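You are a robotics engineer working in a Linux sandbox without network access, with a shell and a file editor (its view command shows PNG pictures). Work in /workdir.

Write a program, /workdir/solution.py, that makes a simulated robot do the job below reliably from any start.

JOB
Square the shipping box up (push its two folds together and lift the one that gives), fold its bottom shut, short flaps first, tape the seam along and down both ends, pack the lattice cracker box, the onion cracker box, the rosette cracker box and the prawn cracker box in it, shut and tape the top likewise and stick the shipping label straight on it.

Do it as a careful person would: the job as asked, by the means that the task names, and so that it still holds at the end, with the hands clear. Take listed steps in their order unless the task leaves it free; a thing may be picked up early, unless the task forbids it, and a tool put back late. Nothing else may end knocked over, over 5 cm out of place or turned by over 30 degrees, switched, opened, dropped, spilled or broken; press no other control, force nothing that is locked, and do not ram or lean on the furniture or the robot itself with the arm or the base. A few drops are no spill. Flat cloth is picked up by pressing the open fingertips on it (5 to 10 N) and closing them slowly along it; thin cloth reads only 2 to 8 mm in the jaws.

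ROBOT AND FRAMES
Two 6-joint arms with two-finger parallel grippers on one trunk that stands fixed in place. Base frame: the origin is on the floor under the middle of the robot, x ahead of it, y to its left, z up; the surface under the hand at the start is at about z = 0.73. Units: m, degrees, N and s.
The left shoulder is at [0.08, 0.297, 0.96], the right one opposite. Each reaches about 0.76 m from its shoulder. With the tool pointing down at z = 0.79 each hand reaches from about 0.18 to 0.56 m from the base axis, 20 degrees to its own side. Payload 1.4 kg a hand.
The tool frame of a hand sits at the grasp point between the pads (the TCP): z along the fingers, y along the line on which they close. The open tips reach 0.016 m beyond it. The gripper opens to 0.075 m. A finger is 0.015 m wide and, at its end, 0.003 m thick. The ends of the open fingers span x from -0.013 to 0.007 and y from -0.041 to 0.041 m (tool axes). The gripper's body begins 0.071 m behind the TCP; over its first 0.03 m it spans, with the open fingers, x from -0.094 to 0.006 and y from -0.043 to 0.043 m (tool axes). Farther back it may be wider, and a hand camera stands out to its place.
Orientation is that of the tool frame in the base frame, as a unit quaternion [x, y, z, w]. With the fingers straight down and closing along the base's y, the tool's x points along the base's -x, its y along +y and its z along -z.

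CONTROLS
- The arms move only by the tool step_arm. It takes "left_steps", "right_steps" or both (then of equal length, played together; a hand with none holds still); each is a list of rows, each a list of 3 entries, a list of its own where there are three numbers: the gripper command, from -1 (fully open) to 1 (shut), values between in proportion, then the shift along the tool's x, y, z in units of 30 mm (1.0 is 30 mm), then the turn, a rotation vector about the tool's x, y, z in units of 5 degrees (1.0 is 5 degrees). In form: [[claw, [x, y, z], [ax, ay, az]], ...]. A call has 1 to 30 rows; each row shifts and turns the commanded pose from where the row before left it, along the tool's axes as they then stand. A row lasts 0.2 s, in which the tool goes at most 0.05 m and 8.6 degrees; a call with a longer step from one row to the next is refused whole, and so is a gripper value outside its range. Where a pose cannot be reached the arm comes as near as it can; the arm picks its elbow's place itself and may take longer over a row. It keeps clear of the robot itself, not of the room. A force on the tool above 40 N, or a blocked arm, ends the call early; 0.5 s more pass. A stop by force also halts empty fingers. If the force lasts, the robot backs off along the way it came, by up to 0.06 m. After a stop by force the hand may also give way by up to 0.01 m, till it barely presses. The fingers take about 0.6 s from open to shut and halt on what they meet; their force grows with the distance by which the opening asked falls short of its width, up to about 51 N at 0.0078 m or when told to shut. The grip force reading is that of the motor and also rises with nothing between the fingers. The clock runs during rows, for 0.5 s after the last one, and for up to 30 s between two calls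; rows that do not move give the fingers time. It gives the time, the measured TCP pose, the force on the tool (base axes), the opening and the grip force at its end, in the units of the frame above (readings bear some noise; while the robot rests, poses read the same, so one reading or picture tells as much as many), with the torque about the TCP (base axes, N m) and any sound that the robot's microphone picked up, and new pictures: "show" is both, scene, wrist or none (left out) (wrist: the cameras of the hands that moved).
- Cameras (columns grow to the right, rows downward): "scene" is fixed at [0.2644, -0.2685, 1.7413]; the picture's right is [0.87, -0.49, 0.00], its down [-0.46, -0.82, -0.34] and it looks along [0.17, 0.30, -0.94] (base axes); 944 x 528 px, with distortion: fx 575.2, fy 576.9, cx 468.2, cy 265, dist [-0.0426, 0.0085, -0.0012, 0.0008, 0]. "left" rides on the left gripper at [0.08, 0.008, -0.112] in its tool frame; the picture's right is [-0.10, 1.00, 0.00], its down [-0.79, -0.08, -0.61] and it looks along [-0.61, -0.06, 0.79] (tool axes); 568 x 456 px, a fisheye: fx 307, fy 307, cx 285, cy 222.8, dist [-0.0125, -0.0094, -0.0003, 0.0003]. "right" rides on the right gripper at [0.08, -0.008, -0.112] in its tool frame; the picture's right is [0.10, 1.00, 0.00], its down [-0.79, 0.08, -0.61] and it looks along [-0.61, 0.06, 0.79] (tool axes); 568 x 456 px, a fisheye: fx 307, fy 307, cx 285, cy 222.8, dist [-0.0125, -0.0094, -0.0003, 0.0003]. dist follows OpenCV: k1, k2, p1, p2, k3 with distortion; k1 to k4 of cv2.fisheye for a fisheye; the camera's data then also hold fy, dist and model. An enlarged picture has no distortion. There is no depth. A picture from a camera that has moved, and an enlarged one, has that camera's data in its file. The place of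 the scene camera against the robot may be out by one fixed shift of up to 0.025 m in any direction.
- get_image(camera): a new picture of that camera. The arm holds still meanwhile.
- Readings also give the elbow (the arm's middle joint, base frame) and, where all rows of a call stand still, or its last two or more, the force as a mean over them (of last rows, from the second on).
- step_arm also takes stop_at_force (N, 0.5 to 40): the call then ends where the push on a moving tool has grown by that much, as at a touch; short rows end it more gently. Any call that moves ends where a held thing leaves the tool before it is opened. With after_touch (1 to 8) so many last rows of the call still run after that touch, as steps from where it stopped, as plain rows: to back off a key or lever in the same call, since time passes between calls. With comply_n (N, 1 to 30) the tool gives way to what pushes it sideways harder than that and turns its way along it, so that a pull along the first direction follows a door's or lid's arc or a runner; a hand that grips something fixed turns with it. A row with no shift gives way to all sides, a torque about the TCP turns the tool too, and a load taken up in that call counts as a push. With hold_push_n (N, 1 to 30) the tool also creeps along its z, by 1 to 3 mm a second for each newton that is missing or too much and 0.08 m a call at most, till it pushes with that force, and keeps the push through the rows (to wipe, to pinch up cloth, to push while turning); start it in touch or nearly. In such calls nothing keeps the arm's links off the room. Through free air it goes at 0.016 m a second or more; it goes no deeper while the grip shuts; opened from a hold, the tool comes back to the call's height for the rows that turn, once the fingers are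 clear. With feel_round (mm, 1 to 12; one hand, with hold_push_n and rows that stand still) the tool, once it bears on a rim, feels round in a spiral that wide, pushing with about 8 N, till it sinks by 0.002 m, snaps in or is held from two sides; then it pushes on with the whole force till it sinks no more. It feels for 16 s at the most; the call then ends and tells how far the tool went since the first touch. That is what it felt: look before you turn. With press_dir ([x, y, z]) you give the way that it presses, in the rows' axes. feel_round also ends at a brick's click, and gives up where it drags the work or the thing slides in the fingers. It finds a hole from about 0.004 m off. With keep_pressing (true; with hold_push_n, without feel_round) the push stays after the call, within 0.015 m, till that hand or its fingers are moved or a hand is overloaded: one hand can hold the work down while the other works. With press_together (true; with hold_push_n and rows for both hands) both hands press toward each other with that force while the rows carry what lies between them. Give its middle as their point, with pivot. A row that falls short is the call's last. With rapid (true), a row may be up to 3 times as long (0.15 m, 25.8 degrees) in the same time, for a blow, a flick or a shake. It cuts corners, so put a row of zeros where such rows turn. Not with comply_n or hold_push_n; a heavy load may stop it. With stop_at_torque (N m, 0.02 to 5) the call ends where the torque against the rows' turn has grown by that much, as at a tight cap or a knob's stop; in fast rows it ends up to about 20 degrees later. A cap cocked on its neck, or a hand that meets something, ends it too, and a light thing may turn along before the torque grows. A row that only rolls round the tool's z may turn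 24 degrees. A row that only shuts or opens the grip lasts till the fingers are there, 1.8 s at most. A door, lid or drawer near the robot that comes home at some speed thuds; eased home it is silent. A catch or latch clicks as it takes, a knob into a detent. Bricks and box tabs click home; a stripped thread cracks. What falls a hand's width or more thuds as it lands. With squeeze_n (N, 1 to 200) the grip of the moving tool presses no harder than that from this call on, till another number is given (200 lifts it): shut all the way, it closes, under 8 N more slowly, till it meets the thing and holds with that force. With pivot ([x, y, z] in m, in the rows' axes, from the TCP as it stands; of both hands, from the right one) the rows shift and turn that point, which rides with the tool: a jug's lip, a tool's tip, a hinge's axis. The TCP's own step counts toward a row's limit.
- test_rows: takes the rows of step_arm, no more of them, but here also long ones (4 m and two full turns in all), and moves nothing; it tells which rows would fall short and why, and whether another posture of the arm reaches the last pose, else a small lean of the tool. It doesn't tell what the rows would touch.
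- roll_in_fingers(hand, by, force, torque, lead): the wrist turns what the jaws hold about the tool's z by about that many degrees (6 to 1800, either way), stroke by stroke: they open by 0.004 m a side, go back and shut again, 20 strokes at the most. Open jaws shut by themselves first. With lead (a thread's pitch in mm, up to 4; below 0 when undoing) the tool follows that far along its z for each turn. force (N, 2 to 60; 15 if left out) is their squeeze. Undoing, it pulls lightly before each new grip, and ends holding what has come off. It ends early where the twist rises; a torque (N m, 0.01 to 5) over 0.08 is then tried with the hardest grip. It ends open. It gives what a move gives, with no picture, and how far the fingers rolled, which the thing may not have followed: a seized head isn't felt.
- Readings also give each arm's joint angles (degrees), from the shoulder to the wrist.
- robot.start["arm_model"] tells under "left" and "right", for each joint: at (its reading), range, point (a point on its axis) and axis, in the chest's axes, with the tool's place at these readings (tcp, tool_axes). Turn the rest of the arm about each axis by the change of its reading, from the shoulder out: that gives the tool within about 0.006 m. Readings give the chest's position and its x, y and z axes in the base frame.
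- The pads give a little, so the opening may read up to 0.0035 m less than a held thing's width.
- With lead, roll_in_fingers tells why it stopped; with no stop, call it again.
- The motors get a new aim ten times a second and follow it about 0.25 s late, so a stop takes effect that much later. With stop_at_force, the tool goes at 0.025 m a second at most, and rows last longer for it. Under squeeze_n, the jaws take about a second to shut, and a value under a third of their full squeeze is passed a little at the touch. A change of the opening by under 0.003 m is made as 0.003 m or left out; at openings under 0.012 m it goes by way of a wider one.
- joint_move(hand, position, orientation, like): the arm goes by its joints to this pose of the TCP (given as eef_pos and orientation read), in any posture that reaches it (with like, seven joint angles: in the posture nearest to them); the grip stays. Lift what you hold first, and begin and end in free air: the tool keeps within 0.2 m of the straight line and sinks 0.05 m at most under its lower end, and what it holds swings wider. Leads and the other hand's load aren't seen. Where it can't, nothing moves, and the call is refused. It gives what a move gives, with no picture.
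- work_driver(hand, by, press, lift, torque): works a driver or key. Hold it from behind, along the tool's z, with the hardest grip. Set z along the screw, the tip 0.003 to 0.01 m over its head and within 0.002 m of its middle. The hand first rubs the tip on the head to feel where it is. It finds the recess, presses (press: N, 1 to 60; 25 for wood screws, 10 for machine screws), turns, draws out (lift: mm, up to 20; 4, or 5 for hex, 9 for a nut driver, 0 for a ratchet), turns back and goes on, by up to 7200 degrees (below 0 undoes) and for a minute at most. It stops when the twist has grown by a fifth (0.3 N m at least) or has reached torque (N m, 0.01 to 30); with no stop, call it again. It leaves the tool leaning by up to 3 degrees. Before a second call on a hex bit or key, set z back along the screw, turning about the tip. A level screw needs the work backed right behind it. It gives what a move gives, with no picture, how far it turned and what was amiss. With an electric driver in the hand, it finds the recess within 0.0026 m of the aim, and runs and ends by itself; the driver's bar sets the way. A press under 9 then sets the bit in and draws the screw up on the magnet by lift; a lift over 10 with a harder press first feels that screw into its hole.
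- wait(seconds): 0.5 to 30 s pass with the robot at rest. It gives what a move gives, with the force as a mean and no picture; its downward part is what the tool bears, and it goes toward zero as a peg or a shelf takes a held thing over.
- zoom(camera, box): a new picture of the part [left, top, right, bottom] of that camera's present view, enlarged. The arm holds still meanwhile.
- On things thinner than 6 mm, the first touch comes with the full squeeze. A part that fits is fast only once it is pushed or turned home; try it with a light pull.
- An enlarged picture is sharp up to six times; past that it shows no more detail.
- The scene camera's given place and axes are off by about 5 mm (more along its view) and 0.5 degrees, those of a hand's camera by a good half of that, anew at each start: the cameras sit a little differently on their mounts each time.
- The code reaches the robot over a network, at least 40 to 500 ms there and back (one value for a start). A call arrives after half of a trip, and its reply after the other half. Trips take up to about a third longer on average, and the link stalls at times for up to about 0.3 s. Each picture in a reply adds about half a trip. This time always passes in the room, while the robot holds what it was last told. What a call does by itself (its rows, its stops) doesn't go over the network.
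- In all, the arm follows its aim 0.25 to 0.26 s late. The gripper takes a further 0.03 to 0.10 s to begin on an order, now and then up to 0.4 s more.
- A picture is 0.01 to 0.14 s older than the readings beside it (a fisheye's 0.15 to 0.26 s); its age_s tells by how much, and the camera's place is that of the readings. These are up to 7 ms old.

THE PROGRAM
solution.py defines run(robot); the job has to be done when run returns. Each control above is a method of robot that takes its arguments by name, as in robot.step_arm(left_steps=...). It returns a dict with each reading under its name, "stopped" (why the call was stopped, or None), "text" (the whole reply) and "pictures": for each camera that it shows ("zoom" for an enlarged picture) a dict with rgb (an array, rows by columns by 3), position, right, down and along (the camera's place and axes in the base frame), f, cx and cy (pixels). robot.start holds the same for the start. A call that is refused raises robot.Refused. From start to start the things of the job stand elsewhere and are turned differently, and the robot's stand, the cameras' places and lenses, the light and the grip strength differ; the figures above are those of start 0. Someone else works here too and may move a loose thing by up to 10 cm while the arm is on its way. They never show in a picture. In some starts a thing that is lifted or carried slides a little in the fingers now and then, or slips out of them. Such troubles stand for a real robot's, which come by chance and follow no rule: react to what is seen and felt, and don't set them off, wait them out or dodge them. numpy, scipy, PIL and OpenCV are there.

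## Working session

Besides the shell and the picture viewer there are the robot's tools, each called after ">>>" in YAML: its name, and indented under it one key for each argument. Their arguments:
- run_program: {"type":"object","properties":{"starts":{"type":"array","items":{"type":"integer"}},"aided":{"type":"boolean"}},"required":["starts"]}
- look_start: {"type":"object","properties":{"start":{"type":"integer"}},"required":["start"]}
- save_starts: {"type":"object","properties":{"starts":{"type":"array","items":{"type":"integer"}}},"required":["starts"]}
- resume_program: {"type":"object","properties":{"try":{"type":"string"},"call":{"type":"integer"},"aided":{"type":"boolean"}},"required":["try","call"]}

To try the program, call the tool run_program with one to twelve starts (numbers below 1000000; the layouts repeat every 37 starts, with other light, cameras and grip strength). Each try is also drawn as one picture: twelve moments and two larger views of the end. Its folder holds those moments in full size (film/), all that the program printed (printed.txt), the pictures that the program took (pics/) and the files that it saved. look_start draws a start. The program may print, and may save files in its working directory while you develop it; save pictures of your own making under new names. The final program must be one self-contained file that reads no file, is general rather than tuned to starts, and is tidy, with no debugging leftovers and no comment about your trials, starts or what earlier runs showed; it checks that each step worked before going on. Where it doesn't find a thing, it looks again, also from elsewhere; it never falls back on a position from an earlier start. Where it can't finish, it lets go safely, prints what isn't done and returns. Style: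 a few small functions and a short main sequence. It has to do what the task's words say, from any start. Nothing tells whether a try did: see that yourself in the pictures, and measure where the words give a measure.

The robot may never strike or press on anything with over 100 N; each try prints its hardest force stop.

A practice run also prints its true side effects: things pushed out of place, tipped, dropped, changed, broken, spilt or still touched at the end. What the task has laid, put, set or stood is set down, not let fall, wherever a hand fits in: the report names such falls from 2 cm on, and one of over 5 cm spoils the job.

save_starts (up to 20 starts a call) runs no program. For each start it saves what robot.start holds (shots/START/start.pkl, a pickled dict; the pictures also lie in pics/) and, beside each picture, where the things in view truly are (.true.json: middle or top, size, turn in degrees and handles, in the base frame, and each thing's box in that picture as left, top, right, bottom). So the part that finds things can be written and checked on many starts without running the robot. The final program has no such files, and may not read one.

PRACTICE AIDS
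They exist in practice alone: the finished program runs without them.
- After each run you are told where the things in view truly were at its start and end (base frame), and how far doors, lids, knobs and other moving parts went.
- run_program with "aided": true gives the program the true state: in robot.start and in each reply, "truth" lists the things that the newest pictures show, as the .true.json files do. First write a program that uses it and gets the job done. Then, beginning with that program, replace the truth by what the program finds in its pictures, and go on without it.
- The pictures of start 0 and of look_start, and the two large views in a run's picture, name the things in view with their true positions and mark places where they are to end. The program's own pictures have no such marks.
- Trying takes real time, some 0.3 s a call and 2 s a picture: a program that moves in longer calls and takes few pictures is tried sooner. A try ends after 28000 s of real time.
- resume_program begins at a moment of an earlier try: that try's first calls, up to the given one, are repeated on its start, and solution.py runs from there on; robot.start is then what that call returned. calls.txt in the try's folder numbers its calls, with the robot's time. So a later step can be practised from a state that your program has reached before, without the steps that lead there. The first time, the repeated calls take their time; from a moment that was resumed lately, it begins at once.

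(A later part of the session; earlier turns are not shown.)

```bash
cd /workdir; wc -l src/*; cat dev/b.sh dev/build.sh dev/l.sh; cat src/a_geometry.py src/b_arms.py
```

```text
  151 src/a_geometry.py
  268 src/b_arms.py
  297 src/c_vision.py
  216 src/d_scene.py
  105 src/e_poses.py
  275 src/f_box.py
  141 src/g_fold.py
  138 src/h_tape.py
   57 src/i_flip.py
   89 src/j_pack.py
   47 src/k_label.py
   22 src/x_main.py
  112 src/y_dev.py
   16 src/z_main.py
 1934 total
#!/bin/bash
# b.sh LAST_STEP [RUN FIRST_STEP]: dev build
cd /workdir/src; { cat [a-x]_*.py y_dev.py; echo "LAST_STEP = $1"; if [ -n "$2" ]; then echo "RESUME = ('$2', $3)"; else echo "RESUME = None"; fi; echo "TRACE.update('$TRACE'.split())"; [ -n "$EXTRA" ] && cat $EXTRA; cat z_main.py; } > ../solution.py; python3 -c "import ast;ast.parse(open('../solution.py').read())"
#!/bin/bash
# build.sh [dev files]: src/[a-x]_*.py + the given files -> solution.py
cd /workdir/src; cat [a-x]_*.py "$@" > ../solution.py; python3 -c "import ast;ast.parse(open('../solution.py').read())"
#!/bin/bash
# l.sh RUN [tail lines] [starts]
cd /workdir/runs; r=$1; n=${2:-12}; shift; shift
for d in ${r}_start*; do s=${d#*start}; if [ $# -gt 0 ] && [[ ! " $* " =~ " $s " ]]; then continue; fi; echo "--- $s"; tail -n $n $d/log.txt | cut -c1-${W:-230}; done
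"""Squares up a shipping box, closes and tapes its bottom, packs it, closes and tapes its top and labels it.

Lengths are in metres, angles in degrees, and poses are 4 x 4 matrices in the base frame. In the box's own
frames x runs along the seam, from its left end to its right end, and y points away from the robot.
"""
import copy
import itertools

import cv2
import numpy as np
from scipy.optimize import least_squares
from scipy.spatial.transform import Rotation

X, Y, Z = EYE = np.eye(3)
TABLE = 0.73
OPEN = 0.075
RANDOM = np.random.default_rng(0)


class Trouble(Exception):
    """A step did not have the effect that it should have."""


def check(condition, complaint):
    if not condition:
        raise Trouble(complaint)


# ---------------------------------------------------------------- geometry

def length(v):
    return np.linalg.norm(v, axis=-1)


def unit(v):
    return np.asarray(v, float) / length(v)[..., None]


def grid(*axes):
    return np.stack(np.meshgrid(*axes, indexing="ij"), -1).reshape(-1, len(axes)).astype(float)


def spin(axis, angle):
    """Rotation about coordinate axis 0, 1 or 2; angle may be an array."""
    t, i, j = np.radians(angle), (axis + 1) % 3, (axis + 2) % 3
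    R = np.zeros(np.shape(t) + (3, 3))
    R[..., axis, axis] = 1
    R[..., i, i] = R[..., j, j] = np.cos(t)
    R[..., j, i], R[..., i, j] = np.sin(t), -np.sin(t)
    return R


def toward(heading):
    return spin(2, heading)[..., 0]


def heading_of(T):
    return np.degrees(np.arctan2(T[..., 1, 0], T[..., 0, 0]))


def wrapped(angle, period=360):
    return (angle + period / 2) % period - period / 2


def pose(p=(0, 0, 0), R=EYE):
    T = np.zeros(np.broadcast_shapes(np.shape(p)[:-1], np.shape(R)[:-2]) + (4, 4))
    T[..., :3, :3], T[..., :3, 3], T[..., 3, 3] = R, p, 1
    return T


def level(spot, z):
    """The level frame at height z over a spot (x, y, heading)."""
    spot = np.asarray(spot, float)
    return pose(spot * [1, 1, 0] + z * Z, spin(2, spot[..., 2]))


def spot_of(T):
    return np.array([T[0, 3], T[1, 3], heading_of(T)])


def shifted(T, d):
    return pose(T[..., :3, 3] + d, T[..., :3, :3])


def raised(T, dz):
    return shifted(T, dz * Z)


def backed(T, distance):
    return shifted(T, -distance * T[..., :3, 2])


def nudged(T, change):
    return pose(T[..., :3, 3] + change[..., 3:], Rotation.from_rotvec(change[..., :3], degrees=True).as_matrix() @ T[..., :3, :3])


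def difference(A, B):
    """The change that nudges B into A."""
    turn = Rotation.from_matrix((A @ inverse(B))[..., :3, :3]).as_rotvec(degrees=True)
    return np.concatenate([turn, (A - B)[..., :3, 3]], -1)


def apart(A, B):
    """The distance between two poses, with six degrees counting as a centimetre."""
    change = difference(A, B)
    return length(change[3:]) + length(change[:3]) / 600


def blend(A, B, share):
    return nudged(A, share * difference(B, A))


def inverse(T):
    return np.linalg.inv(T)


def place(T, P):
    """A point, or rows of points, of the frame or frames T in the base frame."""
    if np.ndim(P) == 1:
        return T[..., :3, :3] @ P + T[..., :3, 3]
    return P @ np.swapaxes(T[..., :3, :3], -1, -2) + T[..., None, :3, 3]


def frame(z, x):
    y = unit(np.cross(z, x))
    return np.array([np.cross(y, unit(z)), y, unit(z)]).T


def down(heading=0, pitch=0):
    """Fingers down, then swung by pitch toward the heading."""
    return spin(2, heading) @ spin(1, -np.asarray(pitch)) @ np.diag([-1., 1, -1])


def tip_at(p, R, x=-0.003):
    """The tool pose that has the end of the fingers, at x across their width, at p."""
    return pose(np.asarray(p) - R @ [x, 0, 0.016], R)


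def goal_in(frames, goal):
    """A goal is a pose, or a pose and the force with which to push there; returns both in the base frame."""
    T, force = goal if isinstance(goal, tuple) else (goal, 0 * Z)
    return frames @ T, frames[..., :3, :3] @ force


def block_gap(centres, radii, block):
    """Distances of spheres from a block, which is a frame and three half sizes."""
    T, half = block
    d = np.abs((centres - T[..., None, :3, 3]) @ T[..., :3, :3]) - half
    return length(np.maximum(d, 0)) + np.minimum(d.max(-1), 0) - radii


# ---------------------------------------------------------------- the arms

LIMITS = np.array([[-148, -88, 28.8, -88, 2, -118], [148, 118, 175, 88, 178, 118]])
STIFFNESS = np.array([80, 80, 80, 10, 10, 10])
WRIST = np.array([0.044, 0, 0.1665])
FINGER = [(0.003, 0.012, 0.004), (-0.009, 0.012, 0.004), (0.002, -0.025, 0.005), (-0.045, -0.025, 0.005),
          (0, -0.055, 0.007), (-0.07, -0.052, 0.006)]
PALM = [(x, y, -0.086, 0.016) for y in (-0.028, 0.028) for x in (-0.079, -0.044, -0.009)] + [
    (-0.044, 0, -0.122, 0.036), (-0.044, 0, -0.1665, 0.04), (0.03, 0, -0.122, 0.012), (0.085, 0, -0.118, 0.022)]
TRUNK = (pose((0, 0, 0.89)), np.array([0.13, 0.36, 0.02]))
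STRAIGHT_EDGE, SLANTED_EDGE = 0.007, -0.013


class Arm:
    """One arm. Angles and poses are the true ones: what the motors read plus the offsets found by the camera."""

    def __init__(self, name, side):
        self.name, self.side = name, side
        self.axis = np.array([0.06, 0.3 * side, 0.96])
        self.offset, self.lag, self.miss = np.zeros((3, 6))
        self.jaws = self.width = OPEN
        self.q = self.reading = self.aim = self.sent = self.mount = None
        self.adrift = False
        self.carry(None)

    def carry(self, spheres, weight=0., centre=(0, 0, 0), tip=(0, 0, 0.016)):
        """Notes what the hand holds, and the point at which it pushes on things."""
        self.held = np.zeros((0, 4)) if spheres is None else np.array(spheres)
        self.weight, self.centre, self.tip = weight, np.array(centre), np.array(tip)

    @property
    def pose(self):
        return self.fk(self.q)

    def links(self, q):
        """The joints' places, their axes and the tool pose."""
        s, R, p, places, axes = self.side, EYE, self.axis, [], []
        chain = ((2, -s, (0.02, 0, 0)), (1, 1, (0, 0, 0.264)), (1, 1, (-0.06, 0, 0.245)),
                 (1, 1, (0, 0, 0.074)), (0, -s, (0, 0, 0)), (2, -s, WRIST))
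        for i, (axis, sign, step) in enumerate(chain):
            R = R @ spin(axis, sign * (q[..., i] - 90 * (i == 4)))
            places.append(p + 0 * R[..., 0])
            axes.append(sign * R[..., axis])
            p = p + R @ step
        return np.stack(places, -2), np.stack(axes, -2), pose(p, R)

    def fk(self, q):
        return self.links(q)[2]

    def ik(self, T):
        """Joint angles for a pose; out of reach, the elbow's angle runs on below its limit."""
        R, angle = T[..., :3, :3], lambda y, x: np.degrees(np.arctan2(y, x))
        wrist = T[..., :3, 3] - R @ WRIST - self.axis
        swing = angle(wrist[..., 1], wrist[..., 0])
        M = spin(2, -swing) @ R
        pitch = (angle(M[..., 0, 2], M[..., 2, 2]) + 45) % 360 - 45
        yaw = np.degrees(np.arcsin(np.clip(-M[..., 1, 2], -1, 1)))
        M = spin(0, -yaw) @ spin(1, -pitch) @ M
        r = length(wrist[..., :2]) - 0.02 - 0.074 * np.sin(np.radians(pitch))
        z = wrist[..., 2] - 0.074 * np.cos(np.radians(pitch))
        a, b = 0.264, np.hypot(0.06, 0.245)
        cosine = (r * r + z * z - a * a - b * b) / (2 * a * b)
        bend = np.arccos(np.clip(cosine, -1, 1))
        shoulder = angle(r, z) - angle(b * np.sin(bend), a + b * np.cos(bend))
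        elbow = np.degrees(bend) + angle(0.06, 0.245)
        return np.stack([-self.side * swing, shoulder, elbow - 100 * np.maximum(cosine - 1, 0), pitch - shoulder - elbow,
                         90 - self.side * yaw, -self.side * angle(M[..., 1, 0], M[..., 0, 0])], -1)

    def margin(self, T, force=None):
        """Degrees that are left to the nearest joint limit; those of a nearly straight elbow count for less."""
        q = (self.ik(T) if force is None else self.pushing(T, force)) - self.offset
        return np.minimum((q - LIMITS[0]) * [1, 1, 0.6, 1, 1, 1], LIMITS[1] - q).min(-1)

    def pushing(self, T, force):
        """The aim at which the soft joints bear the load and push with this force at pose T."""
        q = self.ik(T)
        places, axes, _ = self.links(q)
        moment = sum(np.cross(place(T, point)[..., None, :] - places, np.asarray(push)[..., None, :])
                     for push, point in ((force, self.tip), (self.weight * Z, self.centre)))
        return q + np.degrees((axes * moment).sum(-1) / STIFFNESS)

    def as_read(self, T):
        """The nearest pose within the joints' limits, as the motors count it."""
        check(self.margin(T).min() > -35, "the %s hand cannot reach far enough" % self.name)
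        return self.fk(np.clip(self.ik(T) - self.offset, LIMITS[0] - [-1, -1, 5, -1, -1, -1], LIMITS[1] - 1))

    def spheres(self, T=None, width=None):
        """Centres and radii of spheres that cover the hand, the arm and what it holds."""
        T, y = self.pose if T is None else T, (self.width if width is None else width) / 2 + 0.002
        hand = np.vstack([[(x, s * y, z, r) for s in (-1, 1) for x, z, r in FINGER], PALM])
        places, axes, _ = self.links(self.ik(T))
        shoulder, elbow, knuckle, wrist = (places[..., i, :] for i in (1, 2, 3, 4))
        arm = [wrist + 0.07 * self.side * axes[..., 4, :], knuckle + 0.04 * self.side * axes[..., 4, :]]
        arm += [shoulder + k * (elbow - shoulder) for k in (0.3, 0.65, 1)]
        arm += [elbow + k * (knuckle - elbow) for k in (0.25, 0.5, 0.75, 1)]
        centres = np.concatenate([place(T, hand[:, :3]), np.stack(arm, -2), place(T, self.held[:, :3])], -2)
        return centres, np.r_[hand[:, 3], [0.034] * 2, [0.045] * 3, [0.04] * 4, self.held[:, 3]]

    def clearance(self, T, blocks, width=None, other=None, floor=TABLE):
        centres, radii = self.spheres(T, width)
        gap = centres[..., 2] - radii - floor
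        for block in blocks:
            gap = np.minimum(gap, block_gap(centres, radii, block))
        gap = np.minimum(gap, block_gap(centres, np.where(np.isin(range(len(radii)), (24, 25)), -1, radii), TRUNK))
        if other is not None:
            gap = np.minimum(gap, (length(centres[..., None, :] - other[0]) - other[1]).min(-1) - radii - 0.02)
        return gap.min(-1)

    def ease(self, frames, goal, blocks, width=0.06, floor=TABLE - 0.04):
        """For a goal in each of the frames, the joints' margin or, if that is less, the clearance in steps of 2 mm."""
        T, force = goal_in(frames, goal)
        score = self.margin(T, force)
        near = score > -10
        score[near] = np.minimum(score[near], 500 * self.clearance(T[near], blocks, width, floor=floor))
        return score

    def easiest(self, within, poses, blocks, width=0.06, floor=TABLE - 0.04, cost=0.):
        """The easiest of several poses in a frame, or the first that is easy enough, and its score."""
        score = self.ease(within, poses, blocks, width, floor)
        best = (np.minimum(score, 10) - cost).argmax()
        return poses[best], score[best]

    def route(self, goal, blocks, other):
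        """Poses that lead to the goal by two via points of the joints, clear of the blocks and the other arm."""
        ends = np.array([self.aim, goal])
        first, last = self.ik(ends)
        width, share = max(self.width, self.jaws), np.linspace(0, 1, 13)[1:, None]
        room = self.clearance(ends, blocks, width, other) - 0.003

        def cost(vias):
            knots = np.concatenate([np.tile(first, (len(vias), 1, 1)), vias, np.tile(last, (len(vias), 1, 1))], 1)
            T = self.fk((knots[:, :-1, None] * (1 - share) + knots[:, 1:, None] * share).reshape(len(vias), -1, 6))
            P = T[..., :3, 3]
            need = np.minimum(0.035, (room + 0.3 * length(P[:, :, None] - ends[:, :3, 3])).min(-1))
            lack = np.maximum(need - self.clearance(T, blocks, width, other), 0).max(1)
            way = length(np.diff(P, axis=1)).sum(1) + np.abs(np.diff(knots, axis=1)).max(-1).sum(1) / 400
            return 100 * lack + way, lack, T

        vias = np.array([[first + (last - first) * k / 3 for k in (1, 2)]])
        costs, lack, T = cost(vias)
        for count, spread in enumerate((30, 30, 15, 15, 8, 40, 20, 10)):
            if lack[costs.argmin()] < (0.004 if count > 4 else 1e-6 if count == 0 else -1):
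                break
            noise = RANDOM.normal(size=(60, 2, 6)) * spread * [0.6, 0.7, 0.7, 1, 1, 1] * (np.arange(60) > 0)[:, None, None]
            vias = np.clip(vias[[costs.argmin()]] + noise, LIMITS[0] + self.offset + 6, LIMITS[1] + self.offset - 6)
            costs, lack, T = cost(vias)
        return list(T[costs.argmin(), 2::3])


def stepped(ways, speed, turn):
    """Cuts the arms' ways into equal numbers of steps; the first pose of a way is where it begins."""
    steps = {arm: [] for arm in ways}
    for i in range(max(map(len, ways.values())) - 1):
        legs = {arm: (way + way[-1:] * (i + 1))[i:i + 2] for arm, way in ways.items()}
        changes = [difference(*leg) for leg in legs.values()]
        count = int(np.ceil(max(max(length(d[:3]) / turn, length(d[3:]) / speed, 1e-3) for d in changes)))
        for arm, leg in legs.items():
            steps[arm] += [blend(*leg, (k + 1) / count) for k in range(count)]
    return steps


class Rig:
    """Moves the two arms."""

    def __init__(self, robot):
        self.robot, self.heard, self.stops = robot, "", 0
        self.left, self.right = self.arms = Arm("left", 1), Arm("right", -1)
        self.read(robot.start)
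        for arm in self.arms:
            arm.aim = arm.sent = arm.pose
            arm.mount = inverse(arm.pose) @ camera_pose(robot.start["pictures"][arm.name])

    def other(self, arm):
        return self.left if arm is self.right else self.right

    def read(self, reply):
        self.heard += " " + str(reply.get("heard") or "")
        for arm in self.arms:
            arm.reading = pose(reply[arm.name + "_eef_pos"], Rotation.from_quat(reply[arm.name + "_orientation"]).as_matrix())
            arm.q, arm.width = arm.ik(arm.reading) + arm.offset, reply[arm.name + "_grip_width"]

    def play(self, ways, speed=0.03, turn=6, hold=0, **options):
        """Takes the arms' aims through the poses of their ways, together; a stop by force ends that."""
        ways = stepped({arm: [arm.aim] + way for arm, way in ways.items()}, speed, turn)
        for arm, way in ways.items():
            arm.aim, ways[arm] = way[-1], list(arm.as_read(np.array(way + way[-1:] * hold)))
        while any(ways.values()):
            ways = stepped({arm: [arm.sent] + way for arm, way in ways.items()}, 0.049, 8.5)
            stopped, done = self.send({arm: way[:30] for arm, way in ways.items()}, options), 30
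            if stopped and "left the tool" not in stopped:
                self.stops += 1
                return check(self.stops < 12, "the arms keep running into things")
            if stopped:
                done = 1 + np.argmin(sum(length(np.array(way[:30])[:, :3, 3] - arm.sent[:3, 3]) for arm, way in ways.items()))
            ways = {arm: way[done:] for arm, way in ways.items()}

    def send(self, ways, options):
        """One call of step_arm; returns why it was stopped, if it was."""
        steps = {}
        for arm, way in ways.items():
            D = inverse(np.array([arm.sent] + way[:-1])) @ way
            turns = Rotation.from_matrix(D[:, :3, :3]).as_rotvec(degrees=True)
            steps[arm.name + "_steps"] = [[1 - 2 * arm.jaws / OPEN, list(d / 0.03), list(w / 5)] for d, w in zip(D[:, :3, 3], turns)]
        try:
            reply = self.robot.step_arm(**steps, **options)
        except self.robot.Refused as refusal:
            raise Trouble("a move was refused: %s" % refusal)
        self.read(reply)
        for arm, way in ways.items():
            arm.sent = way[-1]
            if reply["stopped"] or arm.name + " hand out of reach" in reply["text"]:
                arm.sent, arm.aim, arm.adrift = arm.reading, arm.pose, True
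        return reply["stopped"]

    def go(self, goals, within=pose(), learn=0., slack=0.04, touching=(), **options):
        """Moves through one goal or a list of goals for each arm, and returns the larger miss.

        With learn, that share of the last miss is added to the aim, up to slack, to make up for the joints'
        friction. For an arm that is touching a surface, the miss along its push is left out of that.
        """
        ways, last = {}, {}
        for arm, way in goals.items():
            way = [goal_in(within, goal) for goal in (way if isinstance(way, list) else [way])]
            arm.lag = arm.lag + learn * arm.miss if learn else np.zeros(6)
            T, force = way[-1]
            aim = arm.fk(arm.ik(T) + arm.lag)
            if arm in touching:
                aim = shifted(aim, (place(T, arm.tip) - place(aim, arm.tip)) @ unit(force) * unit(force))
            share = slack / max(length(aim[:3, 3] - T[:3, 3]), slack)
            arm.lag = np.clip(share * (arm.ik(aim) - arm.ik(T)), -15, 15)
            ways[arm], last[arm] = [arm.fk(arm.pushing(T, force) + arm.lag) for T, force in way], way[-1]
        self.play(ways, **options)
        errors = []
        for arm, (T, force) in last.items():
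            error = place(T, arm.tip) - place(arm.pose, arm.tip)
            if arm in touching:
                depth = error @ unit(force) * unit(force)
                T, error = shifted(T, -depth), error - depth
            arm.miss = arm.ik(T) - arm.q
            errors.append(length(error))
        return max(errors)

    def settle(self, goals, within=pose(), tries=2, tolerance=0.005, learn=1., speed=0.012, **options):
        """Goes to the goals and corrects the aim until the hands are there."""
        for _ in range(tries):
            error = self.go(goals, within, learn, speed=speed, **options)
            if error < tolerance:
                break
        return error

    def grip(self, arm, width, rows=3, **options):
        arm.jaws = width
        self.play({arm: [arm.aim]}, hold=rows, **options)

    def transit(self, arm, goal, blocks, width=None, speed=0.04):
        """Goes to a pose in free air by a way that keeps clear of things."""
        arm.jaws = arm.jaws if width is None else width
        self.go({arm: arm.route(goal, blocks, self.other(arm).spheres())}, speed=speed, turn=speed * 180)
        if arm.adrift and not len(arm.held):
            T, q = arm.as_read(goal), arm.ik(goal) - arm.offset
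            try:
                self.read(self.robot.joint_move(hand=arm.name, position=list(T[:3, 3]), like=list(np.insert(q, 2, 0)),
                                                orientation=list(Rotation.from_matrix(T[:3, :3]).as_quat())))
            except self.robot.Refused:
                return
            arm.sent, arm.aim, arm.adrift, arm.miss = T, goal, False, arm.ik(goal) - arm.q
```

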